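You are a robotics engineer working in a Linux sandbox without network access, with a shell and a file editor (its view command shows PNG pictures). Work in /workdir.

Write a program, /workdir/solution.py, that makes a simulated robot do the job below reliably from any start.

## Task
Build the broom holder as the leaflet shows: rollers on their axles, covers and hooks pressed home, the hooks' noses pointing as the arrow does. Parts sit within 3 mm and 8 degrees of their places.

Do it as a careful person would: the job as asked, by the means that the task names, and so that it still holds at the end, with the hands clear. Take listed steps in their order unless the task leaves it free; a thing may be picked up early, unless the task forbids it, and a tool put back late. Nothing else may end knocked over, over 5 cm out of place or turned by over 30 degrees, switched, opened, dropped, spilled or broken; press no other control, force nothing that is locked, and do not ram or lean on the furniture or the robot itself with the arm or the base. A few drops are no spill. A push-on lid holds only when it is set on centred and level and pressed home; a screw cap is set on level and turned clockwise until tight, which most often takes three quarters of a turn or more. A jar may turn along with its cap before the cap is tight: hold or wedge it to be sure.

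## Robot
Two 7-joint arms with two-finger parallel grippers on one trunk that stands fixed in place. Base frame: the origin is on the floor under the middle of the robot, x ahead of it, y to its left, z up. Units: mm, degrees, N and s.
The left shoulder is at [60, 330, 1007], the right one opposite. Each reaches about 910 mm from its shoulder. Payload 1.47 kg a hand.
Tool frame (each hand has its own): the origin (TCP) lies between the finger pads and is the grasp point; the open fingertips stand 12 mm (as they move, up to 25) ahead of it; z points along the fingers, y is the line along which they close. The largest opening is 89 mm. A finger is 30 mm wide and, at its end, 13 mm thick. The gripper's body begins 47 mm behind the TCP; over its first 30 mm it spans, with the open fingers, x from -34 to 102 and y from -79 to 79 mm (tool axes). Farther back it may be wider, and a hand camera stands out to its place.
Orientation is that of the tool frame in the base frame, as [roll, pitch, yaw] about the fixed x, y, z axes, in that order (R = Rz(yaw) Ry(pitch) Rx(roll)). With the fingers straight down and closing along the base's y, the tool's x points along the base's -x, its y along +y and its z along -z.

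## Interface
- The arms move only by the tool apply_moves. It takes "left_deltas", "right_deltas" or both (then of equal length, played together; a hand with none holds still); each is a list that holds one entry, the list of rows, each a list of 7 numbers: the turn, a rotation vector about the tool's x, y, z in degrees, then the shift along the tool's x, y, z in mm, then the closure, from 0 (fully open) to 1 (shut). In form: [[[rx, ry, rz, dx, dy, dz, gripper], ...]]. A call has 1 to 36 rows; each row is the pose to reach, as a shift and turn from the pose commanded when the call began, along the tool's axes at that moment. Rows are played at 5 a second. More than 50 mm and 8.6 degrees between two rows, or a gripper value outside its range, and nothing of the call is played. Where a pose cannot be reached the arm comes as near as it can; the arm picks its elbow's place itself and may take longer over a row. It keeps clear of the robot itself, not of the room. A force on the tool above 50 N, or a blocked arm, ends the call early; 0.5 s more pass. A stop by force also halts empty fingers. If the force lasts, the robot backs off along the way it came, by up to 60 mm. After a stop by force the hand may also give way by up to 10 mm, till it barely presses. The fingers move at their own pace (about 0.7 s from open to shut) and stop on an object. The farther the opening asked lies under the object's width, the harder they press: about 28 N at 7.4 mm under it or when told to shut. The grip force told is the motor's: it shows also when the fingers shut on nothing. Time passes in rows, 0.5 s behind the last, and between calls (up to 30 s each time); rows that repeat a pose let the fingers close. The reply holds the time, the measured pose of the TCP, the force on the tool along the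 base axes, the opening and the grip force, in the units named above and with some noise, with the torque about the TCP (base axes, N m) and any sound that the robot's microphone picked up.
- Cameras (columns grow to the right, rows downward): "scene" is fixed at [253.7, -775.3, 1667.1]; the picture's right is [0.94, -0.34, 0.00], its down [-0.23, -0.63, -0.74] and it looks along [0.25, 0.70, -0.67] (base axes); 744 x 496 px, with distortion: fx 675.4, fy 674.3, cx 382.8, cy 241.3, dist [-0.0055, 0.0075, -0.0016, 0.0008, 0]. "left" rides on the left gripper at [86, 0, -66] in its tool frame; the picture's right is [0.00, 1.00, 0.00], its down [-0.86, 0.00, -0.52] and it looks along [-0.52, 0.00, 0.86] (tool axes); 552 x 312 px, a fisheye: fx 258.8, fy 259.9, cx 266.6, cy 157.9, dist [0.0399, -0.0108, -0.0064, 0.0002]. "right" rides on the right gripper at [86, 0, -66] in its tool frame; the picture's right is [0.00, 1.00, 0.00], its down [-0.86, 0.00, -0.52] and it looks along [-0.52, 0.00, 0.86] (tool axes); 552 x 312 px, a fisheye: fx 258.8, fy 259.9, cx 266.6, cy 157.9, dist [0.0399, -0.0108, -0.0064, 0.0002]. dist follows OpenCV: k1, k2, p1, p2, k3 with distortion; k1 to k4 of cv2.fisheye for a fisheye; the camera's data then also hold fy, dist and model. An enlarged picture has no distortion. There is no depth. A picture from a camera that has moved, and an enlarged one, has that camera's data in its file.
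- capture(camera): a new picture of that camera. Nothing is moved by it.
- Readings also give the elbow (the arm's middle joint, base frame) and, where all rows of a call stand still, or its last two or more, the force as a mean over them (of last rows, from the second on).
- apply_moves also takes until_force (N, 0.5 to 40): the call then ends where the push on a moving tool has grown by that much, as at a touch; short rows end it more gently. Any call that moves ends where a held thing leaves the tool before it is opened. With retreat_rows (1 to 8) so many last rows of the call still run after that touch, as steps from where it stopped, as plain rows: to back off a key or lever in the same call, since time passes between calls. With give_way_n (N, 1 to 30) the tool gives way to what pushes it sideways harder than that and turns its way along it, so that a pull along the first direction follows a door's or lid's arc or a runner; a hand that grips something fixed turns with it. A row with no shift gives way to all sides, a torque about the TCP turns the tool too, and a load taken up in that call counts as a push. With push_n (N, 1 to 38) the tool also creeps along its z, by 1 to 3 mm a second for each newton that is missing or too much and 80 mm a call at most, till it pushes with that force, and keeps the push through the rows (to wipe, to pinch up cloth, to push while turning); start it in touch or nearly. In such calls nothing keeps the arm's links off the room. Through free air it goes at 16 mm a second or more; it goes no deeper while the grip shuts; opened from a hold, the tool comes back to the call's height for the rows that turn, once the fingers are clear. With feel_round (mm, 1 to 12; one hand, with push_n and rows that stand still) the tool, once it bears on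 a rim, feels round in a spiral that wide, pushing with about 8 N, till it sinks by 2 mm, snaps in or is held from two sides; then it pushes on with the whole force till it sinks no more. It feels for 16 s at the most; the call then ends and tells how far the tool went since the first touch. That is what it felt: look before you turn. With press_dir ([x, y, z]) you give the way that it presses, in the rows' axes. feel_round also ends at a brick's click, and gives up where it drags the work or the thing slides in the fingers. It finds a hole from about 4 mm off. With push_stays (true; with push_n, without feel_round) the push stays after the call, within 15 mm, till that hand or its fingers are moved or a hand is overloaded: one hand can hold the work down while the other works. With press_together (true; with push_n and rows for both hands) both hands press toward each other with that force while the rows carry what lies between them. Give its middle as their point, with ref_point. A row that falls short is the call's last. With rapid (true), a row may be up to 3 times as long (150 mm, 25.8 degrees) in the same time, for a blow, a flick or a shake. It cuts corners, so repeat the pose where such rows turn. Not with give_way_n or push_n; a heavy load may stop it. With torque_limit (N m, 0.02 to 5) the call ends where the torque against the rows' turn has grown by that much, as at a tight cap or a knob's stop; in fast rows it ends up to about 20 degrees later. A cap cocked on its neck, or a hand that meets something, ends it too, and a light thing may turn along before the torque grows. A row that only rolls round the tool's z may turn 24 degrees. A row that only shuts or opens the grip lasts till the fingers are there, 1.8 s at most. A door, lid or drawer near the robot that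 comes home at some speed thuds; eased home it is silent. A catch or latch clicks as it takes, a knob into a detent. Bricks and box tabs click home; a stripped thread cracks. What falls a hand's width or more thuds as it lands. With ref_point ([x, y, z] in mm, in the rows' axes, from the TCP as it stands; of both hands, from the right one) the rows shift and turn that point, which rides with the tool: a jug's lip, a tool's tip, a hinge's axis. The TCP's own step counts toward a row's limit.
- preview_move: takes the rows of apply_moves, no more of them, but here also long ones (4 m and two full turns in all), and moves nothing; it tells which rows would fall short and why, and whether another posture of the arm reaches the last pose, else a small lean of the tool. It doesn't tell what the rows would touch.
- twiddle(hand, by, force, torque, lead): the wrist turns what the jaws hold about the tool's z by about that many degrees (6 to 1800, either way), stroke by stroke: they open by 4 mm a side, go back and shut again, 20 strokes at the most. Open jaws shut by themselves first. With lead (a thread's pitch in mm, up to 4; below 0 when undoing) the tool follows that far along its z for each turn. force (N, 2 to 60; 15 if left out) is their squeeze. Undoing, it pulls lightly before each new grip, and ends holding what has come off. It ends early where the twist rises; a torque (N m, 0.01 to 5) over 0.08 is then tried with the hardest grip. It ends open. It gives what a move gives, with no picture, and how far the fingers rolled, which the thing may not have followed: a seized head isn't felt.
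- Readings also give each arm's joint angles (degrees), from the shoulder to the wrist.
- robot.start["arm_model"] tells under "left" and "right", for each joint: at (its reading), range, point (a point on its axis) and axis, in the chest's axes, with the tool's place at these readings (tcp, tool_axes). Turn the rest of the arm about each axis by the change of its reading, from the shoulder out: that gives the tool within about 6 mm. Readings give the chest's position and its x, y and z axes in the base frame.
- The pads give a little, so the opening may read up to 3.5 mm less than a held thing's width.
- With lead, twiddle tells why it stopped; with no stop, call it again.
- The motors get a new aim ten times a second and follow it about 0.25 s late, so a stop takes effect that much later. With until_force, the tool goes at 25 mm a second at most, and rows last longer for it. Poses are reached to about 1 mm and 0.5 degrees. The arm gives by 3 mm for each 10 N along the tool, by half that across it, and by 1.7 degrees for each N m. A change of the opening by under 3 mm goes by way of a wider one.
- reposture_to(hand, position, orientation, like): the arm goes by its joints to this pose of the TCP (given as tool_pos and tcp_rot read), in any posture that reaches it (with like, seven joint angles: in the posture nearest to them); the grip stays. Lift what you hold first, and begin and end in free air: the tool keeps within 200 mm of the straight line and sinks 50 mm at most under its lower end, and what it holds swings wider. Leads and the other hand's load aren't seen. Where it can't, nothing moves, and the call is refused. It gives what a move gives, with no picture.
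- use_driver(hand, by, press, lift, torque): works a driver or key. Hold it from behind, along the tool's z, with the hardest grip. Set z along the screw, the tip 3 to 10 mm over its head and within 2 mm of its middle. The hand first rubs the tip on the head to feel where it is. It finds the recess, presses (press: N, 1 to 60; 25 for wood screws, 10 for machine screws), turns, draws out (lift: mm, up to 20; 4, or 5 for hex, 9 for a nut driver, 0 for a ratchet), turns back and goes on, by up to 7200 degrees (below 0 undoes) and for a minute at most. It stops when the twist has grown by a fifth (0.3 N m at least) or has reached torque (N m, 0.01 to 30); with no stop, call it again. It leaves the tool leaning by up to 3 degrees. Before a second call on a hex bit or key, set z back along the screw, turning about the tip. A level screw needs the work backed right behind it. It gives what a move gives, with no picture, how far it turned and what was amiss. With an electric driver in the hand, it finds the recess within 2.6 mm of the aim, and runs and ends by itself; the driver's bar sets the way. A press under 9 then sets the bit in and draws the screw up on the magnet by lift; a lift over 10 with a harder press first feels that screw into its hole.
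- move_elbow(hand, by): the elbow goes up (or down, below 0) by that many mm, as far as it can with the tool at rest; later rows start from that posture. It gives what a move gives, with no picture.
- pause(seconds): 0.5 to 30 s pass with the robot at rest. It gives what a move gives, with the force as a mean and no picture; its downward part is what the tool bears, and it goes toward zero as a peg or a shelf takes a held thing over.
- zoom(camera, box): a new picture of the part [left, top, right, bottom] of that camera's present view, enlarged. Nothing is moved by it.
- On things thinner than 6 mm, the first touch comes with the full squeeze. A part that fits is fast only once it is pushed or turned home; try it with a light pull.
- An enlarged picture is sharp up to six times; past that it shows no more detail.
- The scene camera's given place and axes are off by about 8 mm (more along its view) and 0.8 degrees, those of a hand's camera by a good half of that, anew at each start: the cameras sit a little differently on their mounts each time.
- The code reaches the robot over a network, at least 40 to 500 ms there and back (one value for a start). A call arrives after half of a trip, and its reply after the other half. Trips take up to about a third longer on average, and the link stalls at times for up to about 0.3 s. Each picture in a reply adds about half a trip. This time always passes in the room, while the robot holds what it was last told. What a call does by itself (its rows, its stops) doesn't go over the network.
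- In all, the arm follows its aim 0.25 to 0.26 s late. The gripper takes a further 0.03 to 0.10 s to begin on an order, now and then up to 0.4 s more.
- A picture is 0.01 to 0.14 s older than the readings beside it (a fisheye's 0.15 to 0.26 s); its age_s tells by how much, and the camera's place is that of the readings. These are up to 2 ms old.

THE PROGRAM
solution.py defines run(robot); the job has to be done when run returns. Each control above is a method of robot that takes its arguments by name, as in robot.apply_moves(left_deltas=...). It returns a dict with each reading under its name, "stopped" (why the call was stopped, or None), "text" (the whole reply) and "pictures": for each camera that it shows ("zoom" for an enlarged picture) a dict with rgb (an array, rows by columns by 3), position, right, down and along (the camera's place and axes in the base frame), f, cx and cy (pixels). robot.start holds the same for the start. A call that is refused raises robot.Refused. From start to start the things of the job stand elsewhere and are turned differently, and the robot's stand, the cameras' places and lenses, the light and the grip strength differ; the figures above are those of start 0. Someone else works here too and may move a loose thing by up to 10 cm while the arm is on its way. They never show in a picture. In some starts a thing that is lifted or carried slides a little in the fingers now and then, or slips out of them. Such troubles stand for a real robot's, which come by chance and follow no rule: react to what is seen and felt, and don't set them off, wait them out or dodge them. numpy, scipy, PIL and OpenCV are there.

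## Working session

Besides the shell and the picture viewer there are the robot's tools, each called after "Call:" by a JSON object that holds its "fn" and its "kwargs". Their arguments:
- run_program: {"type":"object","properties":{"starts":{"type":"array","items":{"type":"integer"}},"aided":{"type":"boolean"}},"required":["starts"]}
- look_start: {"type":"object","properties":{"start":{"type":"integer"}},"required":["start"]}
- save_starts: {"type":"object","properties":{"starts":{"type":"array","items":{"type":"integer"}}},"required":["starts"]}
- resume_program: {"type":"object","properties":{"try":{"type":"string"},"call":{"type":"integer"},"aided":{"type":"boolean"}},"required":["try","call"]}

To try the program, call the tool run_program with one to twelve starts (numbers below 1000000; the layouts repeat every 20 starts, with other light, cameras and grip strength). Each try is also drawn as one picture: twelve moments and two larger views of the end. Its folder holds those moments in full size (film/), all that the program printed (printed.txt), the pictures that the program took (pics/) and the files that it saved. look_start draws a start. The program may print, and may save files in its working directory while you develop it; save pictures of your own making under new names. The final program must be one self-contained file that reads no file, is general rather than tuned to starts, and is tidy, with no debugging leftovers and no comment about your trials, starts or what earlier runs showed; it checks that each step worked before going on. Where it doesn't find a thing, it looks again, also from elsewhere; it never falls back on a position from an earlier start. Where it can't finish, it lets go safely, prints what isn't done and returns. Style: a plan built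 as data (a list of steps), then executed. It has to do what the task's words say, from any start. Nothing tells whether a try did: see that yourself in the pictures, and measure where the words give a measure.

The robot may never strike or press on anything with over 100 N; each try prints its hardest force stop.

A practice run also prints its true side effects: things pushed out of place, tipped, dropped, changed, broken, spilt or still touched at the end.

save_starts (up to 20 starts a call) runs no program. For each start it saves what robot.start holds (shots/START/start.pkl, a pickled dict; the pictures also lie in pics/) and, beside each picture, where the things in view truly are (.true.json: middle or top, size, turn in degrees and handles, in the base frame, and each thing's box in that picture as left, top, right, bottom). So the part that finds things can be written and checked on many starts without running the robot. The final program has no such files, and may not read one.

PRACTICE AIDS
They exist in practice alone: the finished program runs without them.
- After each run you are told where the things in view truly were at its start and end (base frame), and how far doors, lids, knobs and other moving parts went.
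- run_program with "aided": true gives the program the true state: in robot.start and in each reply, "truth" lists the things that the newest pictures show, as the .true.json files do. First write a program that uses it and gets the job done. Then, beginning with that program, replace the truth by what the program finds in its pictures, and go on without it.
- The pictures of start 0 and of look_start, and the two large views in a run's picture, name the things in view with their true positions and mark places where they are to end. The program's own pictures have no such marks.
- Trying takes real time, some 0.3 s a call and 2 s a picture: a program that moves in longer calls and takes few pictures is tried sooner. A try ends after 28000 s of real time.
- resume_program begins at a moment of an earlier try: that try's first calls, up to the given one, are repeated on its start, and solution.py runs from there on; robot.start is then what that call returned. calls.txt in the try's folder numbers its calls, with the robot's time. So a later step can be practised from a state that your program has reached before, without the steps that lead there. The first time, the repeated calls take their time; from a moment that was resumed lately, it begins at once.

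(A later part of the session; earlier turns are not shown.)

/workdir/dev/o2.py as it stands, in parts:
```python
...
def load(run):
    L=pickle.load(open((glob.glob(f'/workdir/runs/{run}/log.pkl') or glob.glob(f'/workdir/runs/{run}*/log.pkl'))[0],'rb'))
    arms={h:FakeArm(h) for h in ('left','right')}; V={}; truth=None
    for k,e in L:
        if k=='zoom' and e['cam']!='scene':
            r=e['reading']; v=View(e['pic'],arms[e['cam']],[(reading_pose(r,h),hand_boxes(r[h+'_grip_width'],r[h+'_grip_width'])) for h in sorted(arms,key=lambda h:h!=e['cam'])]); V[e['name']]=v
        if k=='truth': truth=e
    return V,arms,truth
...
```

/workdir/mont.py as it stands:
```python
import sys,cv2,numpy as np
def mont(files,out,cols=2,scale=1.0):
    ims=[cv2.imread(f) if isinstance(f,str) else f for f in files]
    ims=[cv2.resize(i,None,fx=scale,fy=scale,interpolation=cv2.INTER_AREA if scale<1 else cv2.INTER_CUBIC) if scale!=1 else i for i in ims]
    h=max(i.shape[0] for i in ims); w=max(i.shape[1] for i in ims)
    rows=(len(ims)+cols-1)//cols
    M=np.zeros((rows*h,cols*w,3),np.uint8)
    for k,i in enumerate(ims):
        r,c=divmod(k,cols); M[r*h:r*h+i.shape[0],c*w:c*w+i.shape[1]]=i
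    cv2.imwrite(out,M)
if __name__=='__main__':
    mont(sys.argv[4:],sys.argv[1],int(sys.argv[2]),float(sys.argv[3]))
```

```bash
cd /workdir && cat src/60_job.py dev/harness.py dev/o2.py build.sh
```

```text
# ---------------------------------------------------------------- the job

Step = namedtuple("Step", "what kind seat")
PLAN = [Step("the left roller on its axle", ROLLERS, (8, 53.5, 8)),
        Step("the right roller on its axle", ROLLERS, (8, -78.5, 8)),
        Step("the left cover pressed home", COVERS, (8, 33, 32)),
        Step("the right cover pressed home", COVERS, (8, -99, 32)),
        Step("the left hook pressed home", HOOKS, (-26, 124, 10)),
        Step("the middle hook pressed home", HOOKS, (-26, 0, 10)),
        Step("the right hook pressed home", HOOKS, (-26, -124, 10))]

# Yaw (to the arm's own side), lean, distance and sideways offset of the views that calibrate a camera.
RAIL_VIEWS = [(-30, 10, 280, 30), (-90, 30, 250, 0), (-50, 45, 200, 0), (-20, 60, 230, -30),
              (20, 31, 260, 60), (45, 35, 250, 50)]


def middle_of(fit):
    return apply(fit.pose, fit.shape.middle)


def around(point, reach):
    """The region above the table round a point of the rail's frame."""
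    return np.clip([point - [reach, reach, 99], point + [reach, reach, 99]], *SEARCHED)


class Job:
    def __init__(self, robot):
        readings = dict(robot.start, lenses=robot.start["pictures"])
        self.arms = left, right = [Arm(robot, readings, name) for name in ("left", "right")]
        left.other, right.other = right, left
        self.bench = None

    # ------------------------------------------------------------ moving

    def travel(self, arm, target, opening=None):
        """Takes a hand to a pose, above the things on the table and round the other hand."""
        boxes = hand_boxes(*sorted((arm.opening, arm.opening if opening is None else opening)))
        points, others = box_skin(boxes, 16), arm.other.boxes
        if arm.load:
            points = np.vstack([points, apply(arm.load.pose, arm.load.shape.vertices)])
        if arm.other.load:
            held = apply(arm.other.load.pose, arm.other.load.shape.vertices)
            others = np.concatenate([others, [(held.min(0), held.max(0))]])
        best = (-1, None)
        for back in (0, 50, 100, 160):
            way = arm.way(arm.tool @ shift(z=-back), target @ shift(z=-back), 12)
            if self.bench:
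                heights = way[:, 2, 3] + np.maximum(18 - self.bench.room(self.bench.wide, way, points), 0)
                heights = maximum_filter1d(heights, 5) if np.any(heights > way[:, 2, 3]) else heights
                way[:, 2, 3] = np.minimum(np.maximum.accumulate(heights), np.maximum.accumulate(heights[::-1])[::-1])
            gap = hands_apart(arm.other.tool, others, way[::2], boxes).min()
            if gap > best[0]:
                best = (gap, way)
            if gap > 22:
                break
        way = best[1]
        waypoints = [T for T in (way[0], *way[3:-1:3], way[-1]) if min(arm.miss(T), np.abs(T - target).max() * 99) > 2]
        stopped = arm.play(waypoints + [target], opening, pace=45)
        self.check_load(arm)
        if stopped and "force" in stopped:
            raise Setback(f"the {arm.name} hand met something")
        if arm.miss(target) > 6:
            note("travel fell short", arm.name, arm.miss(target), stopped)  #dev
            arm.play([moved(arm.tool, 70 * Z)])
            arm.reposture(moved(target, 70 * Z))
            arm.settle(target, 30)
            self.check_load(arm)

    def park(self, arm):
        if arm.miss(arm.parking) > 30:
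            self.travel(arm, arm.parking, None if arm.load else FULL_OPENING)

    @staticmethod
    def check_load(arm):
        if arm.load and arm.opening < 3:
            arm.load = None
            raise Setback("the part is not in the fingers")

    # ------------------------------------------------------------ looking

    def overview(self, arm, centre):
        """Wide pictures of the arm's half of the table."""
        self.park(arm.other)
        views = []
        for y, x in ((390, 0), (240, -50), (80, 0)):
            point = centre + [0, y * arm.side, 0]
            self.travel(arm, arm.aimed(point, 330, 0, 40 - x / 5, 0), FULL_OPENING)
            views.append(arm.look())
        return views

    def calibrate(self, arm, guess):
        """Finds the rail's marks from several sides, and with them the camera's place on the hand."""
        self.park(arm.other)
        views, sightings, rail = [], [], guess
        for yaw, lean, distance, aside in RAIL_VIEWS:
            point = guess[:3, 3] + [0, aside * arm.side, 16]
            tools = np.array([arm.aimed(point, distance, yaw * arm.side, lean + more) for more in (0, 12, 24)])
            usable = np.flatnonzero(np.isfinite(arm.effort(tools, 66)))
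            if not len(usable):
                continue
            self.travel(arm, tools[usable[0]], FULL_OPENING)
            views.append(arm.look(guess[:3, 3] + 16 * Z, 140))
            if len(views) == 1:
                guess = rail = max((guess, guess @ turn(Z, 180)),
                                   key=lambda T: sum(s.score for s in sight_marks(views[0], T, 16)))
            sightings += sight_marks(views[-1], rail, (16, 10, 10, 4, 4, 4)[len(views) - 1])
            if len(sightings) >= 4:
                rail, arm.mount, _ = fit_rail(sightings, guess, CAMERA_MOUNT, RAIL_SLACK, MOUNT_SLACK)
        sightings = [s for view in views for s in sight_marks(view, rail, 2)]
        if len(sightings) < 20:
            arm.mount = CAMERA_MOUNT
            raise Setback("the rail's marks are not found")
        rail, arm.mount, _ = fit_rail(sightings, guess, CAMERA_MOUNT, RAIL_SLACK, MOUNT_SLACK)
        return rail, sightings

    def find_rail(self, centre):
        views = [view for arm in self.arms for view in self.overview(arm, centre)]
        guess, match = rough_rail(views, centre[2])
        if match < 0.5:
            raise Setback("the rail is not found")
        self.bench = Bench(guess)
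        (first, second), sightings = zip(*[self.calibrate(arm, guess) for arm in self.arms[::-1]])
        rail = first @ nudge(step_of(inv(first) @ second) / 2)
        for arm, seen in zip(self.arms[::-1], sightings):
            _, arm.mount, misses = fit_rail(seen, rail, CAMERA_MOUNT, [0.1, 0.1, 0.1, 0.03, 0.03, 0.1], MOUNT_SLACK)
            note("mount", arm.name, step_of(inv(CAMERA_MOUNT) @ arm.mount), len(seen), np.percentile(misses, [50, 90]))  #dev
        self.bench = Bench(rail)
        self.bench.note_loose(views, SEARCHED, 3)
        note("rail", step_of(rail), [(c, [(p.round(), int(a)) for p, a in self.bench.spots(c)]) for c in LEVELS])  #dev

    def survey(self):
        centre = apply(self.bench.rail, [-40, 0, 0]) + np.r_[np.random.default_rng().uniform(-25, 25, 2), 0]
        self.bench.note_loose([view for arm in self.arms for view in self.overview(arm, centre)], SEARCHED, 3)

    def views_of(self, arm, points, count, radius, earlier=()):
        """Pictures of the points from directions that differ from each other and from the earlier views."""
        middle, other = points.mean(0), arm.other
        tools = np.array([arm.aimed(middle, distance, arm.bearing(middle) + yaw, lean, up, aside)
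                          for distance, yaw, lean, (up, aside) in itertools.product(
                              (200, 260), range(-90, 91, 30), (0, 20, 40, 60), ((5, 0), (14, -30), (14, 30), (20, 0)))])
        cost = arm.effort(tools)
        tools, cost = tools[np.isfinite(cost)], cost[np.isfinite(cost)]
        boxes = hand_boxes(FULL_OPENING, FULL_OPENING)
        usable = ((self.bench.room(self.bench.wide, tools, box_skin(boxes, 16)) > 18)
                  & (hands_apart(other.tool, other.boxes, tools, boxes) > 45))
        tools, cost = tools[usable], cost[usable]
        if not len(tools):
            return []
        eyes = (tools @ arm.mount)[:, :3, 3]
        local = apply(inv(other.tool), points)
        hidden = [np.mean(boxes_hide(other.boxes, apply(inv(other.tool), eye), local) | self.bench.hides(eye, points))
                  for eye in eyes]
        cost = cost / 2 + 6 * np.array(hidden) + np.linalg.norm(eyes - middle, axis=1) / 120
        views = []
        for _ in range(count):
            spread = np.min([np.full(len(eyes), 60.0)] + [angle(eyes - middle, view.pose[:3, 3] - middle)
                                                          for view in (*earlier, *views)], 0)
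            turning = np.degrees(Rotation.from_matrix(inv(arm.tool)[:3, :3] @ tools[:, :3, :3]).magnitude())
            self.travel(arm, tools[np.argmin(cost - spread / 12 + turning / 100)], FULL_OPENING)
            views.append(arm.look(middle, radius))
        return views

    def register(self, views):
        """Shifts each picture so that the rail's marks in it lie where they should."""
        rail = self.bench.rail
        for view in views:
            marks = [m for m in MARKS if not view.hides(apply(rail, m.point + m.edges[::9, :3])).any()
                     and not self.bench.hides(view.pose[:3, 3], apply(rail, m.point + 2 * Z))]
            seen = [s for s in sight_marks(view, rail, 2.5, marks) if s.score > 1.5]
            if seen:
                offset = np.median([s.pixel - view.project(apply(rail, s.point)) for s in seen], 0)
                note("register", len(seen), offset / view.scale(rail[:3, 3]), [round(s.score, 1) for s in seen])  #dev
                view.centre = view.centre + offset

    def identify(self, shape, views, point):
        """The best fit of a part that lies near a point."""
        bench = self.bench
        masks = [soft_mask(view, shape.colour, point) for view in views]
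        ground = point[2] - bench.height_over(bench.kit, apply(inv(bench.rail), point))
        starts = guesses(shape, views, masks, point, ground, 20 if shape is HOOK else 10)
        if shape.round:
            starts += [moved(T, apply(starts[0], shape.middle) - apply(T, shape.middle)) for T in ROLLERS.rests]
        elif shape is COVER:
            starts += [T @ shift(z=5) @ turn(Y, 180) @ shift(z=-5) for T in starts]

        def merit(fit):
            sunk = -bench.height_over(bench.floor, apply(inv(bench.rail) @ fit.pose, shape.vertices)).min()
            return fit.support - np.clip((sunk - 3) / 15, 0, 0.4) - 0.12 * (shape is COVER and fit.pose[2, 2] < 0)

        return max((refine(shape, T, views, bench) for T in starts), key=merit)

    def examine(self, shape, spot):
        """Looks closely at a spot of the rail's frame; gives the part that lies there, if any."""
        bench, point = self.bench, apply(self.bench.rail, spot)
        arm = min(self.arms, key=lambda a: np.linalg.norm(a.shoulder - point) - 60 * (a.miss(a.parking) > 30))
        self.park(arm.other)
        views, fit = [], None
        for count in (3, 2):
            views += self.views_of(arm, point + 12 * np.vstack([X, Y, -X, -Y]), count, 65, views)
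            bench.note_loose(views, around(spot, 55), 2)
            near = [p for p, _ in bench.spots(shape.colour) if np.linalg.norm((p - spot)[:2]) < 45]
            if not near:
                return None
            point = apply(bench.rail, min(near, key=lambda p: np.linalg.norm(p - spot)))
            fit = self.identify(shape, views, point)
            note("examine", shape.name, point, show(fit), truth(fit))  #dev
            keep("examine", views, fit)  #dev
            if fit.support > 0.72:
                break
        if fit.support < 0.55:
            return None
        bench.note_loose(views, around(apply(inv(bench.rail), middle_of(fit)), 45), 2, [fit])
        return fit

    def measure_load(self, arm, at_rail):
        """Finds how the part sits in the fingers, with both hands' cameras."""
        shape, place = arm.load.shape, arm.tool @ arm.load.pose
        views = [arm.look(apply(place, shape.middle), 45)]
        views += self.views_of(arm.other, apply(place, shape.skin[::40]), 2, 60, views)
        if at_rail:
            self.register(views)
        self.check_load(arm)
        frame = pose(arm.tool[:3, :3], apply(place, shape.middle))
        fit = refine(shape, place, views, self.bench, (6, 2, 6, 5, 15, 5), frame, (6, 4, 3, 2, 1.2, 1.2))
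        note("load", len(views), show(fit), "change", step_of(inv(frame) @ fit.pose @ inv(place) @ frame), truth(fit))  #dev
        keep("load", views, fit)  #dev
        if fit.support < 0.5:
            raise Setback("the part is not seen well in the fingers")
        arm.load = fit._replace(pose=inv(arm.tool) @ fit.pose)

    # ------------------------------------------------------------ handling

    def take(self, arm, fit, grasp, way):
        """Comes in along a direction, makes sure that the part is still there, and grips it."""
        self.travel(arm, moved(fit.pose @ grasp.tool, -42 * way), grasp.width + SPARE)
        view = arm.look(middle_of(fit), 45)
        again = refine(fit.shape, fit.pose, [view], self.bench, (0.4, 0.4, 0.4, 0.4, 0.4, 0.4), reaches=(3, 2, 1.2))
        note("take", show(again), "moved", apart(fit.shape, fit.pose, again.pose))  #dev
        keep("take", [view], again)  #dev
        if again.support < 0.4:
            raise Setback("the part is no longer where it was")
        tool = again.pose @ grasp.tool
        arm.settle(moved(tool, -26 * way))
        if not arm.play([tool], pace=5, until_force=6) and arm.miss(tool) > 1.2:
            arm.play([tool], until_force=6)
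        if arm.miss(tool) > 3.5:
            arm.play([moved(tool, -42 * way)], pace=15)
            raise Setback("the fingers meet something")
        arm.grip(0)
        arm.load = again._replace(pose=inv(arm.tool) @ again.pose)
        arm.load.pose[1, 3] = inv(grasp.tool)[1, 3]
        note("gripped", arm.opening, grasp.width)  #dev
        if not -5 < arm.opening - grasp.width < 3:
            arm.load = None
            arm.grip(min(grasp.width + SPARE + 6, FULL_OPENING))
            arm.play([moved(tool, -42 * way)], pace=15)
            raise Setback("the fingers do not close on the part as they should")

    def release(self, arm, way):
        """Opens the fingers a little and draws them off the part."""
        arm.grip(arm.opening + SPARE)
        arm.load = None
        arm.play([moved(arm.tool, -40 * way)], pace=15)

    def hand_over(self, giver, meeting, grasp):
        self.travel(giver, meeting @ inv(giver.load.pose))
        self.measure_load(giver, False)
        fit = giver.load._replace(pose=giver.tool @ giver.load.pose)
        self.take(giver.other, fit, grasp, (fit.pose @ grasp.tool)[:3, 2])
        self.release(giver, giver.tool[:3, 2])
        self.check_load(giver.other)
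        self.park(giver)

    def lay_down(self, arm, rest):
        """Sets the part on the board and gives the spot."""
        tool = rest @ inv(arm.load.pose)
        self.travel(arm, moved(tool, 15 * Z))
        arm.play([moved(tool, -6 * Z)], pace=3, until_force=3)
        spot = apply(inv(self.bench.rail) @ arm.tool @ arm.load.pose, arm.load.shape.middle)
        self.release(arm, way_in(arm.tool))
        return spot

    def put_in(self, arm, kind, seat, end):
        """Lines the part up over its seat, lowers it to end, and lets go."""
        up = seat[:3, 2]
        entry = moved(end, up * (kind.entry - (end - seat)[:3, 3] @ up))
        self.travel(arm, moved(entry, 14 * up) @ inv(arm.load.pose))
        self.measure_load(arm, True)
        grip = inv(arm.load.pose)
        arm.settle(moved(entry, 3 * up) @ grip)
        arm.play([moved(end, -2 * up) @ grip], pace=2.5, until_force=8)
        short = (arm.tool @ arm.load.pose - seat)[:3, 3]
        note("put_in", short)  #dev
        if kind.press:  #dev
            for force in (16, 30):  #dev
                arm.play([moved(arm.tool, -12 * up)], pace=1.5, until_force=force)  #dev
                note("pushed", force, (arm.tool @ arm.load.pose - seat)[:3, 3], arm.read("force"))  #dev
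        self.release(arm, way_in(arm.tool))

    def press_home(self, kind, seat):
        """Presses on the part with the corner of the shut fingers."""
        point = apply(seat, kind.press)
        tools = np.array([moved(T, point - apply(T, [-13.5, 0, fingertips(0)])) for T in
                          [leaning(yaw, lean) for yaw in range(-90, 91, 30) for lean in (12, 25, 38)]])
        if kind is HOOKS:
            tools = tools[tools[:, :3, 0] @ seat[:3, 0] > 0.7]
        cost = np.array([arm.effort(tools) - (arm.miss(arm.parking) > 30) for arm in self.arms])
        a, i = np.unravel_index((cost + risk(self.bench, tools, 0)).argmin(), cost.shape)
        arm, tool = self.arms[a], tools[i]
        self.park(arm.other)
        self.travel(arm, moved(tool, 25 * Z), 0)
        arm.settle(moved(tool, 14 * Z))
        for force in (5, 30):
            arm.play([moved(tool, -14 * Z)], pace=2, until_force=force)
            note("pressed", force, (arm.tool - tool)[:3, 3], arm.read("force"))  #dev
        arm.play([moved(tool, 25 * Z)], pace=15)

    def check_seat(self, kind, seat):
        """The part as it is seen on its seat."""
        point = apply(seat, kind.shape.middle)
        arm = min(self.arms, key=lambda a: np.linalg.norm(a.shoulder - point) - 150 * (a.miss(a.parking) > 30))
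        self.park(arm.other)
        views = self.views_of(arm, apply(seat, kind.shape.skin[::40]), 3, 60)
        self.register(views)
        fit = refine(kind.shape, moved(seat, Z), views, self.bench, (3, 3, 8, 10, 10, 10), reaches=(6, 4, 3, 2, 1.2, 1.2))
        note("seat", show(fit), step_of(inv(seat) @ fit.pose), truth(fit))  #dev
        keep("seat", views, fit)  #dev
        return fit

    # ------------------------------------------------------------ one step of the plan

    def carry_out(self, step):
        kind, bench = step.kind, self.bench
        seat = bench.rail @ shift(*step.seat)
        spots = [s for s in bench.spots(kind.shape.colour) if kind is not COVERS or s[1] > 1400]
        spot = max(spots, key=lambda s: s[0][1])[0]
        for _ in range(4):
            fit = self.examine(kind.shape, spot)
            route = Planner(bench, self.arms, kind).route(fit.pose, seat, 0)
            note("route", route and (round(route.cost, 1), route.first.arm.name, route.first.grasp, route.meeting is not None, route.last.arm.name, route.last.grasp, route.seated, step_of(inv(bench.rail) @ route.end)))  #dev
            arm, grasp = route.first.arm, kind.grasps[route.first.grasp]
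            self.park(arm.other)
            self.take(arm, fit._replace(pose=route.pick), grasp, way_in(route.pick @ grasp.tool))
            arm.play([moved(arm.tool, 30 * Z)], pace=15)
            self.check_load(arm)
            if route.meeting is not None:
                self.hand_over(arm, route.meeting, kind.grasps[route.last.grasp])
            if route.seated:
                break
            spot = self.lay_down(arm, route.end)
        self.put_in(route.last.arm, kind, seat, route.end)
        self.check_seat(kind, seat)  #dev
        if kind.press:
            self.press_home(kind, seat)
            self.check_seat(kind, seat)
        bench.mounted.append(Fit(kind.shape, seat, 1, 0))
        bench.update()


def run(robot):
    job = Job(robot)
    job.find_rail(np.array([610.0, 0, 760]))
    for step in PLAN:
        note("=====", step.what)  #dev
        job.carry_out(step)
    for arm in job.arms:
        job.park(arm)


import pickle, time, traceback
np.set_printoptions(suppress=True, precision=1, linewidth=250, legacy='1.25')
_log = open('log.txt', 'w'); _state = {'n': 0, 'truth': [], 'k': 0, 't0': time.time()}
def note(*a): print('#', *[round(x, 2) if isinstance(x, float) else x for x in a], file=_log, flush=True)
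def show(f): return f"sup {f.support:.2f} miss {f.miss:.2f} at {middle_of(f)} tilt {angle(f.pose[:3,2],Z):.0f}"
def truth(f):
    T = [t for t in _state['truth'] if t['name'].split()[-1] == f.shape.name]
    if not T: return ''
    t = min(T, key=lambda t: np.linalg.norm(middle_of(f) - t['centre']))
    return f"| err {middle_of(f) - t['centre']} true tilt {t['tilt']}"
def keep(name, views, fit):
    _state['k'] += 1; ims = []
    for v in views:
        c3 = middle_of(fit); c = v.project(c3); k = 150 / (45 * v.scale(c3))
        M = np.array([[k, 0, 150 - k * c[0]], [0, k, 150 - k * c[1]]]); im = cv2.warpAffine(np.ascontiguousarray(v.rgb[..., ::-1]), M, (300, 300))
        P, _ = outline(fit.shape.pieces, lambda p: v.project(apply(fit.pose, p)), 1.5 * v.scale(c3)); P = apply(fit.pose, P)
        for q, h in zip(v.project(P) @ M[:, :2].T + M[:, 2], v.hides(P) | _state['job'].bench.hides(v.pose[:3, 3], P)):
            cv2.circle(im, tuple(int(a) for a in np.round(q * 8)), 6, (255, 255, 0) if h else (255, 0, 255), -1, cv2.LINE_AA, 3)
        ims.append(im)
    cv2.imwrite(f"k{_state['k']:03d}_{name}.jpg", np.hstack(ims))
    b = _state['job'].bench
    pickle.dump(dict(name=name, shape=fit.shape.name, pose=fit.pose, rail=b.rail, loose=b.loose, mounted=[(m.shape.name, m.pose) for m in b.mounted], truth=_state['truth'],
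                     views=[dict(call=v.call, f=v.f, centre=v.centre, hands=v.hands, mount=v.arm.mount) for v in views]), open(f"k{_state['k']:03d}_{name}.pkl", 'wb'))
    note('kept', _state['k'])
_View_init = View.__init__
def _vi(s, *a): _View_init(s, *a); s.call = _state['n']
View.__init__ = _vi
_Job_init = Job.__init__
def _ji(s, *a): _Job_init(s, *a); _state['job'] = s
Job.__init__ = _ji
class _Spy:
    def __init__(s, r): s._r = r; s.start = r.start; s.Refused = r.Refused
    def __getattr__(s, name):
        def call(**kw):
            r = getattr(s._r, name)(**kw); _state['n'] += 1
            if r.get('truth') and name in ('zoom', 'capture'): _state['truth'] = r['truth']
            h = 'left' if 'left_deltas' in kw else 'right' if 'right_deltas' in kw else kw.get('hand')
            if h and name != 'zoom':
                rows = kw.get(h + '_deltas', [[]])[0]
                extra = [l for l in r['text'].split('\n') if l and not l.startswith(('left_', 'right_', 'chest', 'clock', 'left joints', 'right joints'))]
                print(_state['n'], f"{time.time()-_state['t0']:.0f}s", name[:5], h[0], len(rows), {k: v for k, v in kw.items() if 'deltas' not in k} or '', 'p', r[h + '_tool_pos'], 'F', r[h + '_force'], 'w', r[h + '_grip_width'], 'q', [round(a) for a in r[h + '_joint angles']], *[e[:170] for e in extra], file=_log, flush=True)
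            return r
        return call
_run = run
def run(robot):
    try: _run(_Spy(robot))
    except Exception:
        note(traceback.format_exc()); print('FAILED', traceback.format_exc()[-300:])
import os; os.environ['OMP_NUM_THREADS']='1'; os.environ['OPENBLAS_NUM_THREADS']='1'
import sys,glob,pickle,time,json; sys.path.insert(0,'/workdir')
from mont import mont
for _f in sorted(glob.glob('/workdir/src/*.py')): exec(compile(open(_f).read(),_f,'exec'))
np.set_printoptions(suppress=True,precision=2,linewidth=200)
class FakeArm:
    def __init__(s,name): s.mount=CAMERA_MOUNT.copy(); s.name=name
def reading_pose(r,h): return pose(Rotation.from_euler('xyz',r[h+'_tcp_rot'],degrees=True).as_matrix(),r[h+'_tool_pos'])
def load(run):
    L=pickle.load(open((glob.glob(f'/workdir/runs/{run}/log.pkl') or glob.glob(f'/workdir/runs/{run}*/log.pkl'))[0],'rb'))
    arms={h:FakeArm(h) for h in ('left','right')}; V={}; truth=None
    for k,e in L:
        if k=='zoom' and e['cam']!='scene':
            r=e['reading']; v=View(e['pic'],arms[e['cam']],[(reading_pose(r,h),hand_boxes(r[h+'_grip_width'],r[h+'_grip_width'])) for h in sorted(arms,key=lambda h:h!=e['cam'])]); V[e['name']]=v
        if k=='truth': truth=e
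    return V,arms,truth
def draw(view,fits,r=40,size=260,centre=None):
    c3=apply(fits[0].pose,fits[0].shape.middle) if centre is None else centre; c=view.project(c3); k=size/2/(r*view.scale(c3))
    M=np.array([[k,0,size/2-k*c[0]],[0,k,size/2-k*c[1]]]); im=cv2.warpAffine(view.rgb[...,::-1],M,(size,size))
    for f in fits:
        P,_=outline(f.shape.pieces,lambda p:view.project(apply(f.pose,p)),1.5*view.scale(c3))
        for q in view.project(apply(f.pose,P))@M[:,:2].T+M[:,2]: cv2.circle(im,tuple(int(a) for a in np.round(q*8)),6,(255,0,255),-1,cv2.LINE_AA,3)
    return im
#!/bin/bash
# build.sh dev | final
cd /workdir
if [ "$1" = final ]; then cat src/*.py | grep -v '#dev$' > solution.py; else cat src/*.py dev/harness.py $2 > solution.py; fi
python -m py_compile solution.py && wc -l solution.py
```

```bash
cd /workdir && ls runs/008_start17 && cut -c1-260 runs/008_start17/log.txt | head -150
```

```text
calls.txt
film
film.png
k001_examine.jpg
k001_examine.pkl
k002_take.jpg
k002_take.pkl
k003_load.jpg
k003_load.pkl
k004_seat.jpg
k004_seat.pkl
log.txt
pics
printed.txt
solution.py
1 6s apply r 28  p [381.3, -429.4, 1008.2] F [0.8, -0.6, -0.7] w 88.9 q [-11, -44, -9, 153, 0, 52, -18]
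2 12s apply l 28  p [535.0, 389.8, 978.7] F [0.7, 1.0, 0.8] w 89.0 q [27, -21, -39, 150, -27, 8, 10]
4 18s apply l 7  p [498.0, 241.2, 963.7] F [-0.2, 0.4, -1.0] w 89.0 q [-30, -27, 35, 162, -39, -12, 52]
6 22s apply l 7  p [536.6, 76.3, 979.9] F [-0.5, 0.3, -0.3] w 89.0 q [-22, -7, 52, 133, -42, 22, 67]
8 27s apply l 13  p [378.6, 435.3, 1007.3] F [-0.8, 0.3, -0.2] w 89.0 q [-4, -46, -16, 153, -7, 52, -14]
9 30s apply r 7  p [535.6, -392.5, 982.1] F [0.2, -0.3, 0.3] w 88.9 q [4, -18, -11, 151, 13, 7, -20]
11 34s apply r 7  p [497.9, -238.3, 962.7] F [-0.5, 0.0, 0.2] w 88.9 q [-20, -24, 41, 164, 16, -12, 8]
13 38s apply r 7  p [535.0, -81.3, 979.9] F [-0.6, 0.1, 1.1] w 88.9 q [-49, -27, 80, 136, 13, 15, 26]
15 48s apply r 9  p [595.7, 44.3, 964.6] F [0.9, -0.4, -0.2] w 88.9 q [-112, -37, 134, 80, 28, 65, -10]
17 55s apply r 12  p [592.2, 11.2, 925.7] F [0.4, 0.1, -0.9] w 88.9 q [-132, -28, 152, 95, 50, 58, -93]
19 60s apply r 9  p [540.1, 7.4, 856.6] F [-0.2, -0.4, 0.7] w 88.9 q [-114, -21, 150, 122, 111, 17, -112]
21 65s apply r 8  p [486.1, 62.1, 859.9] F [-0.7, -0.1, -0.6] w 88.9 q [-64, -54, 112, 117, 176, 5, -116]
23 70s apply r 11  p [534.5, 29.7, 934.7] F [0.2, -0.1, 0.8] w 88.9 q [-120, -53, 155, 50, 171, -67, -111]
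25 74s apply r 7  p [534.9, 39.2, 930.3] F [-0.3, 0.4, -0.7] w 88.9 q [-125, -66, 156, 27, 172, -79, -107] right hand out of reach, approached as far as the arm can: row 2 (row 2: the arm is stretched; short by 12.0 mm and 6.0 degrees)
# travel fell short right 38.98 None
26 76s apply r 4  p [534.5, 39.2, 934.2] F [0.6, -0.3, 0.7] w 88.9 q [-126, -66, 156, 25, 172, -81, -108] right hand out of reach, approached as far as the arm can: row 1 (row 1: the arm is stretched; short by 31.0 mm and 0.0 degrees)
27 81s repos r 0 {'hand': 'right', 'position': [541.6054701491324, 70.39452985086761, 989.5983579928378], 'orientation': [180.0, -34.99999999999999, -45.0]} p [541.9, 70.1, 989.9] F [-0.3, -0.3, -0.3] w 88.9 q [71, 36, -29, 74, -19, 76, 97]
28 83s apply r 5  p [540.3, 72.5, 918.4] F [-0.4, 1.1, -0.2] w 88.9 q [71, 39, -28, 81, -20, 67, 101]
29 84s apply r 3  p [542.4, 69.4, 920.1] F [-0.1, 0.0, 0.1] w 88.9 q [71, 38, -28, 81, -20, 67, 101]
30 85s apply r 3  p [541.7, 70.2, 919.9] F [0.3, -0.4, -0.5] w 88.9 q [71, 38, -28, 81, -20, 67, 102]
32 91s apply r 17  p [379.5, -431.7, 1009.2] F [-0.5, 0.2, 1.1] w 88.9 q [46, -72, -46, 148, -52, 77, 24]
33 95s apply l 14  p [595.1, 94.7, 964.0] F [-0.6, 0.1, 0.0] w 89.0 q [18, 15, 6, 102, 0, 54, -6]
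35 102s apply l 12  p [593.6, 129.9, 927.1] F [-0.9, 0.7, 0.4] w 89.0 q [-4, 18, 16, 106, 30, 54, -96]
37 109s apply l 9  p [541.2, 129.2, 857.1] F [0.3, -0.3, 0.7] w 89.0 q [-4, 10, 26, 134, 100, 17, -125]
39 115s apply l 8  p [484.6, 78.7, 859.1] F [-1.0, 1.1, -0.2] w 89.0 q [126, 59, -80, 144, 160, 27, -98]
41 120s apply l 10  p [532.5, 109.5, 936.1] F [0.4, 0.2, -0.4] w 89.0 q [52, 26, -17, 93, 154, -48, -107]
43 125s apply l 7  p [543.0, 69.0, 918.7] F [-0.7, 0.1, -0.6] w 89.0 q [52, 49, -14, 62, 154, -70, -84]
# mount right [-7.5  2.8 -3.5 -0.4 -0.2  0. ] 46 [0.1 0.2]
# mount left [ 0.4  1.2 -9.2  0.4  0.5 -0.1] 45 [0.2 0.3]
# rail [589.9  69.6 762.1   0.1   0.    0. ] [('green', [(array([-117.,  -98.,   11.]), 382), (array([ -53., -350.,    6.]), 433), (array([ 82., 299.,  13.]), 2848)]), ('orange', [(array([-124.,  253.,   19.]), 892)])]
# ===== the left roller on its axle
45 132s apply l 7  p [514.8, 218.3, 864.1] F [0.0, -0.1, -0.5] w 89.0 q [31, 32, -8, 93, 161, -54, -85]
47 136s apply l 8  p [364.7, 338.8, 880.5] F [0.4, -0.5, 0.0] w 89.0 q [-32, 4, 32, 128, 176, -49, -118]
49 140s apply l 11  p [394.5, 204.7, 804.7] F [1.2, -0.7, 0.2] w 89.0 q [32, 50, 28, 121, 109, -83, -5]
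# examine roller [465.6 323.5 775.9] sup 0.96 miss 0.14 at [465.3 322.6 773. ] tilt 180 | err [ 0.3 -0.4 -0. ] true tilt 0
# kept 1
# route (1.9, 'right', 2, False, 'right', 2, True, array([  8. ,  53.5,  17. ,  -0. ,  -0. , -90. ]))
51 146s apply l 13  p [379.8, 430.1, 1009.7] F [-0.2, 0.4, 0.2] w 89.0 q [42, -26, -46, 125, 159, -55, -175]
52 152s apply r 24  p [462.2, 322.5, 837.9] F [0.8, 0.0, 0.8] w 36.8 q [64, 50, -6, 78, 8, 22, -2]
# take sup 0.94 miss 0.13 at [464.9 322.7 772.9] tilt 0 moved 0.46
# kept 2
54 155s apply r 4  p [463.1, 318.6, 820.1] F [0.0, 0.4, 0.2] w 36.8 q [63, 51, -6, 79, 8, 21, -2]
55 157s apply r 3  p [463.4, 320.8, 819.3] F [-0.2, -0.3, 0.1] w 36.8 q [63, 51, -6, 78, 8, 21, -2]
56 158s apply r 3  p [463.8, 320.5, 819.7] F [0.4, -0.7, 0.3] w 36.8 q [63, 51, -6, 78, 8, 21, -3]
57 160s apply r 8 {'until_force': 6} p [464.2, 320.6, 794.8] F [-0.5, -0.1, 0.6] w 36.8 q [63, 54, -6, 78, 8, 18, -2]
58 163s apply r 5  p [464.2, 320.6, 794.8] F [0.2, -0.2, 0.1] w 26.7 q [63, 54, -6, 78, 8, 18, -2]
# gripped 26.7 25
59 164s apply r 4  p [464.7, 320.7, 825.1] F [-0.4, 0.5, 0.5] w 26.7 q [64, 51, -8, 78, 10, 21, -3]
60 167s apply r 11  p [597.7, 122.4, 838.6] F [0.9, -0.1, 0.0] w 26.7 q [17, 46, 23, 84, 14, 37, -69]
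62 173s apply l 12  p [569.1, 295.7, 857.6] F [0.4, 0.2, 0.4] w 89.0 q [106, -98, -77, 122, 91, -54, -175] left hand out of reach, approached as far as the arm can: row 9 (row 9: joint 7 at its end (1 is at the shoulder); short by 21.0 mm and 4.0 degrees)
# travel fell short left 55.54 None
63 174s apply l 4  p [570.4, 294.0, 929.4] F [0.2, -1.2, 0.0] w 89.0 q [110, -93, -68, 118, 97, -58, -173]
64 177s repos l 0 {'hand': 'left', 'position': [607.7939742804904, 267.2312467495751, 902.0971495718172], 'orientation': [180.0, -59.999999999999986, -50.92073788150063]} p [607.7, 267.8, 901.8] F [0.5, -0.2, -0.9] w 89.0 q [106, -33, -105, 130, 72, 20, -128]
65 179s apply l 5  p [607.5, 266.7, 831.7] F [0.1, -0.5, -0.2] w 89.0 q [113, -46, -112, 128, 74, 12, -141]
67 187s apply l 8  p [582.6, 219.7, 870.6] F [-0.2, -0.3, -0.6] w 89.0 q [122, -38, -123, 120, 43, 45, -122]
# register 1 [-1.9 -1.2] [2.3]
# register 2 [-0.2 -0.3] [2.6, 2.6]
# register 1 [0.3 0.4] [1.9]
# load 3 sup 0.77 miss 0.35 at [597.7 123.7 816.6] tilt 1 change [-0.6 -0.1 -0.2 -0.1 -0.6 -0.1] | err [-0.3 -0.3 -0.4] true tilt 1
# kept 3
69 191s apply r 4  p [598.8, 121.0, 828.7] F [-0.1, -0.8, -0.5] w 26.7 q [16, 46, 24, 85, 15, 35, -70]
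70 195s apply r 10 {'until_force': 8} p [597.1, 121.2, 809.2] F [0.7, -0.2, 0.2] w 26.7 q [18, 48, 23, 86, 17, 33, -72]
# put_in [-0.9  0.   6.1]
71 197s apply r 5  p [597.1, 121.2, 809.3] F [0.5, -0.3, 0.7] w 38.7 q [17, 48, 23, 86, 17, 33, -72]
72 198s apply r 5  p [598.2, 122.4, 850.0] F [-0.3, -1.2, 0.8] w 38.7 q [17, 44, 23, 85, 16, 37, -70]
73 201s apply r 20  p [380.1, -432.3, 1007.1] F [0.0, -0.5, -0.5] w 89.0 q [-20, -43, -2, 153, 7, 53, -24]
74 204s apply l 8  p [591.9, 161.1, 884.1] F [-0.3, 0.8, -0.3] w 89.0 q [153, -23, -138, 113, 5, 43, -73]
76 208s apply l 8  p [570.5, 302.5, 838.3] F [0.2, -0.3, -0.4] w 89.0 q [114, -44, -126, 117, 33, 50, -123]
78 212s apply l 12  p [651.5, 211.4, 876.7] F [-0.1, 1.0, -0.4] w 89.0 q [163, -36, -143, 89, -23, 63, -26]
# register 4 [0.8 0.4] [2.9, 2.4, 2.4, 5.0]
# register 3 [0.6 0.2] [3.3, 3.0, 2.8]
# register 4 [0.4 0.5] [3.4, 2.8, 2.7, 4.9]
# seat sup 0.98 miss 0.08 at [597.7 123.6 780.9] tilt 0 [-0.2  0.6 -0.2  0.3 -0.  -4. ] | err [ 0.7 -0.4 -0.1] true tilt 0
# kept 4
# ===== the right roller on its axle
80 218s apply l 9  p [475.7, 338.2, 884.1] F [0.6, -0.4, -0.6] w 89.0 q [127, 6, -128, 136, 6, 48, -64]
82 221s apply l 8  p [511.9, 468.8, 821.9] F [0.1, 0.1, -0.9] w 89.0 q [113, -20, -143, 128, 42, 44, -123]
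84 225s apply l 8  p [373.9, 402.6, 850.3] F [0.1, 1.1, 1.0] w 89.0 q [116, 15, -140, 149, 34, 56, -137]
# Traceback (most recent call last):
  File "solution.py", line 1412, in run
    try: _run(_Spy(robot))
         ~~~~^^^^^^^^^^^^^
  File "solution.py", line 1362, in run
    job.carry_out(step)
    ~~~~~~~~~~~~~^^^^^^
  File "solution.py", line 1336, in carry_out
    route = Planner(bench, self.arms, kind).route(fit.pose, seat, 0)
                                                  ^^^^^^^^
AttributeError: 'NoneType' object has no attribute 'pose'
```

```bash
cd /workdir && python -c "
import pickle,numpy as np
np.set_printoptions(suppress=True,precision=2,linewidth=200)
s=pickle.load(open('shots/0/start.pkl','rb'))
m=s['arm_model']['left']
for k,v in m.items(): print(k,np.array(v))
"; sed -n 1,45p dev/kin.py; grep -n -B3 -A3 "other arm" runs/008_start18/log.txt | cut -c1-330 | head -60
```

```text
at [  36.56  -23.2   -15.11  118.73   -5.93   83.78 -156.75]
range [[-175.  175.]
 [-116.  118.]
 [-175.  175.]
 [  -3.  181.]
 [-175.  175.]
 [ -95.  178.]
 [-175.  175.]]
point [[ 60.  330.    0. ]
 [ 60.  330.    0. ]
 [-32.7 398.7 269.3]
 [ 12.9 382.  289.3]
 [336.5 251.6 328.8]
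 [336.5 251.6 328.8]
 [406.3 221.5 231.8]]
axis [[ 0.    0.   -1.  ]
 [ 0.6   0.8   0.  ]
 [ 0.32 -0.23 -0.92]
 [ 0.38  0.92 -0.1 ]
 [-0.91  0.39  0.11]
 [ 0.4   0.92  0.  ]
 [ 0.    0.    1.  ]]
slides [False False False False False False False]
tcp [406.3 221.5  82. ]
tool_axes [[-1.  0.  0.]
 [ 0.  1.  0.]
 [-0.  0. -1.]]
def rodrigues(axis, angle):
    K = np.array([[0, -axis[2], axis[1]], [axis[2], 0, -axis[0]], [-axis[1], axis[0], 0]])
    return np.eye(3) + np.sin(angle)[:, None, None] * K + (1 - np.cos(angle))[:, None, None] * (K @ K)
class Kin:
    def __init__(s, start, hand):
        m = start['arm_model'][hand]; A = np.array(start['chest axes']).T; o = np.array(start['chest position'])
        s.sign = 1 if hand == 'left' else -1
        s.at = np.radians(m['at']); s.lim = np.radians(m['range'])
        s.point = np.array(m['point']) @ A.T + o
        s.axis = np.array(m['axis']) @ A.T; s.axis /= np.linalg.norm(s.axis, axis=1)[:, None]
        s.tool = pose_of(start, hand)
    def fk(s, q):
        n = len(q); R = np.tile(np.eye(3), (n, 1, 1)); t = np.zeros((n, 3)); P = []; W = []
        for j in range(7):
            P.append(R @ s.point[j] + t); W.append(R @ s.axis[j])
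            R = R @ rodrigues(s.axis[j], q[:, j] - s.at[j]); t = P[-1] - R @ s.point[j]
        return R @ s.tool[:3, :3], R @ s.tool[:3, 3] + t, np.stack(P, 1), np.stack(W, 1)
    def twist(s, T):
        z = T[:, :3, 2]; w = T[:, :3, 3] - 247 * z - s.point[0]
        az = np.arctan2(w[:, 1], w[:, 0])
        c = np.cross(z, [0, 0, -1.]); n = np.linalg.norm(c, axis=1) + 1e-9
        x = Rot.from_rotvec(c / n[:, None] * np.arctan2(n, -z[:, 2])[:, None]).apply(T[:, :3, 0])
        return az, (np.arctan2(x[:, 1], x[:, 0]) - az + np.pi) % (2 * np.pi) - np.pi
    def ik(s, T, iters=40):
        T = np.asarray(T).reshape(-1, 4, 4); az, psi = s.twist(T)
        q = np.tile(np.radians([0, 20, 0, 90, 0, 65, 0.]), (len(T), 1)); q[:, 0] = -s.sign * az; q[:, 6] = s.sign * psi
        lo, hi = s.lim[:, 0] + 0.05, s.lim[:, 1] - 0.05; hi = hi.copy(); hi[3] = np.radians(170); lo = lo.copy(); lo[3] = np.radians(32)
        for i in range(iters):
            q = np.clip(q, lo, hi)
            R, p, P, W = s.fk(q)
            e = np.c_[(T[:, :3, 3] - p) / 300, Rot.from_matrix(T[:, :3, :3] @ R.transpose(0, 2, 1)).as_rotvec()]
            J = np.concatenate([np.cross(W, p[:, None] - P) / 300, W], 2).transpose(0, 2, 1)
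            Jp = J.transpose(0, 2, 1) @ np.linalg.inv(J @ J.transpose(0, 2, 1) + 2e-3 * np.eye(6))
            pull = np.zeros_like(q); pull[:, 2] = -0.3 * q[:, 2] * (i < iters - 12)
            dq = (Jp @ (e - (J @ pull[..., None])[..., 0])[..., None])[..., 0] + pull
            q = q + dq * np.minimum(1, 0.4 / (np.abs(dq).max(1) + 1e-9))[:, None]
        return np.degrees(np.clip(q, lo, hi)), np.linalg.norm(e, axis=1) * 300
    def path(s, A, B):
        """poses from A to B that keep the last joint off its end"""
        T = np.stack([A, B]); az, psi = s.twist(T); z = T[:, :3, 2]
        c = np.cross([0, 0, -1.], z); n = np.linalg.norm(c, axis=1) + 1e-9; sw = c / n[:, None] * np.arctan2(n, -z[:, 2])[:, None]
        yaw = az + psi; out = []
        k = int(np.ceil(max(np.linalg.norm(B[:3, 3] - A[:3, 3]) / 35, np.degrees(abs(yaw[1] - yaw[0]) + np.linalg.norm(sw[1] - sw[0])) / 7.5, 1)))
        for u in np.arange(1, k + 1) / k:
            R = Rot.from_rotvec(sw[0] + u * (sw[1] - sw[0])).as_matrix() @ Rot.from_euler('z', yaw[0] + u * (yaw[1] - yaw[0])).as_matrix() @ np.diag([1, -1, -1.])
126-123 341s apply l 4  p [745.9, 325.2, 824.2] F [-0.6, 0.4, -0.2] w 46.1 q [30, 56, -47, 75, 47, 59, -28]
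127-124 347s apply l 17  p [698.4, 164.2, 842.1] F [0.5, -0.1, -0.4] w 46.1 q [51, 74, -70, 54, 40, 85, 94]
128-126 357s apply r 17  p [664.7, -22.5, 878.4] F [-0.4, 0.1, 0.5] w 88.9 q [-6, 41, 34, 119, -5, -31, -22]
129:128 363s apply r 15  p [614.4, 2.1, 896.8] F [0.3, 0.7, -0.1] w 88.9 q [6, 32, 30, 127, 13, -36, -23] right hand out of reach, approached as far as the arm can: row 4 (row 4: the arm would meet the other arm; short by 15.0 mm and 1.0 degrees)
130-# travel fell short right 252.51 None
131:129 365s apply r 4  p [613.6, 2.2, 897.4] F [-0.1, 0.1, 0.2] w 88.9 q [7, 31, 30, 127, 14, -36, -24] right hand out of reach, approached as far as the arm can: row 1 (row 1: the arm would meet the other arm; short by 35.0 mm and 0.0 degrees)
132-# Traceback (most recent call last):
133-  File "solution.py", line 777, in reposture
134-    self.readings.update(self.robot.reposture_to(
```

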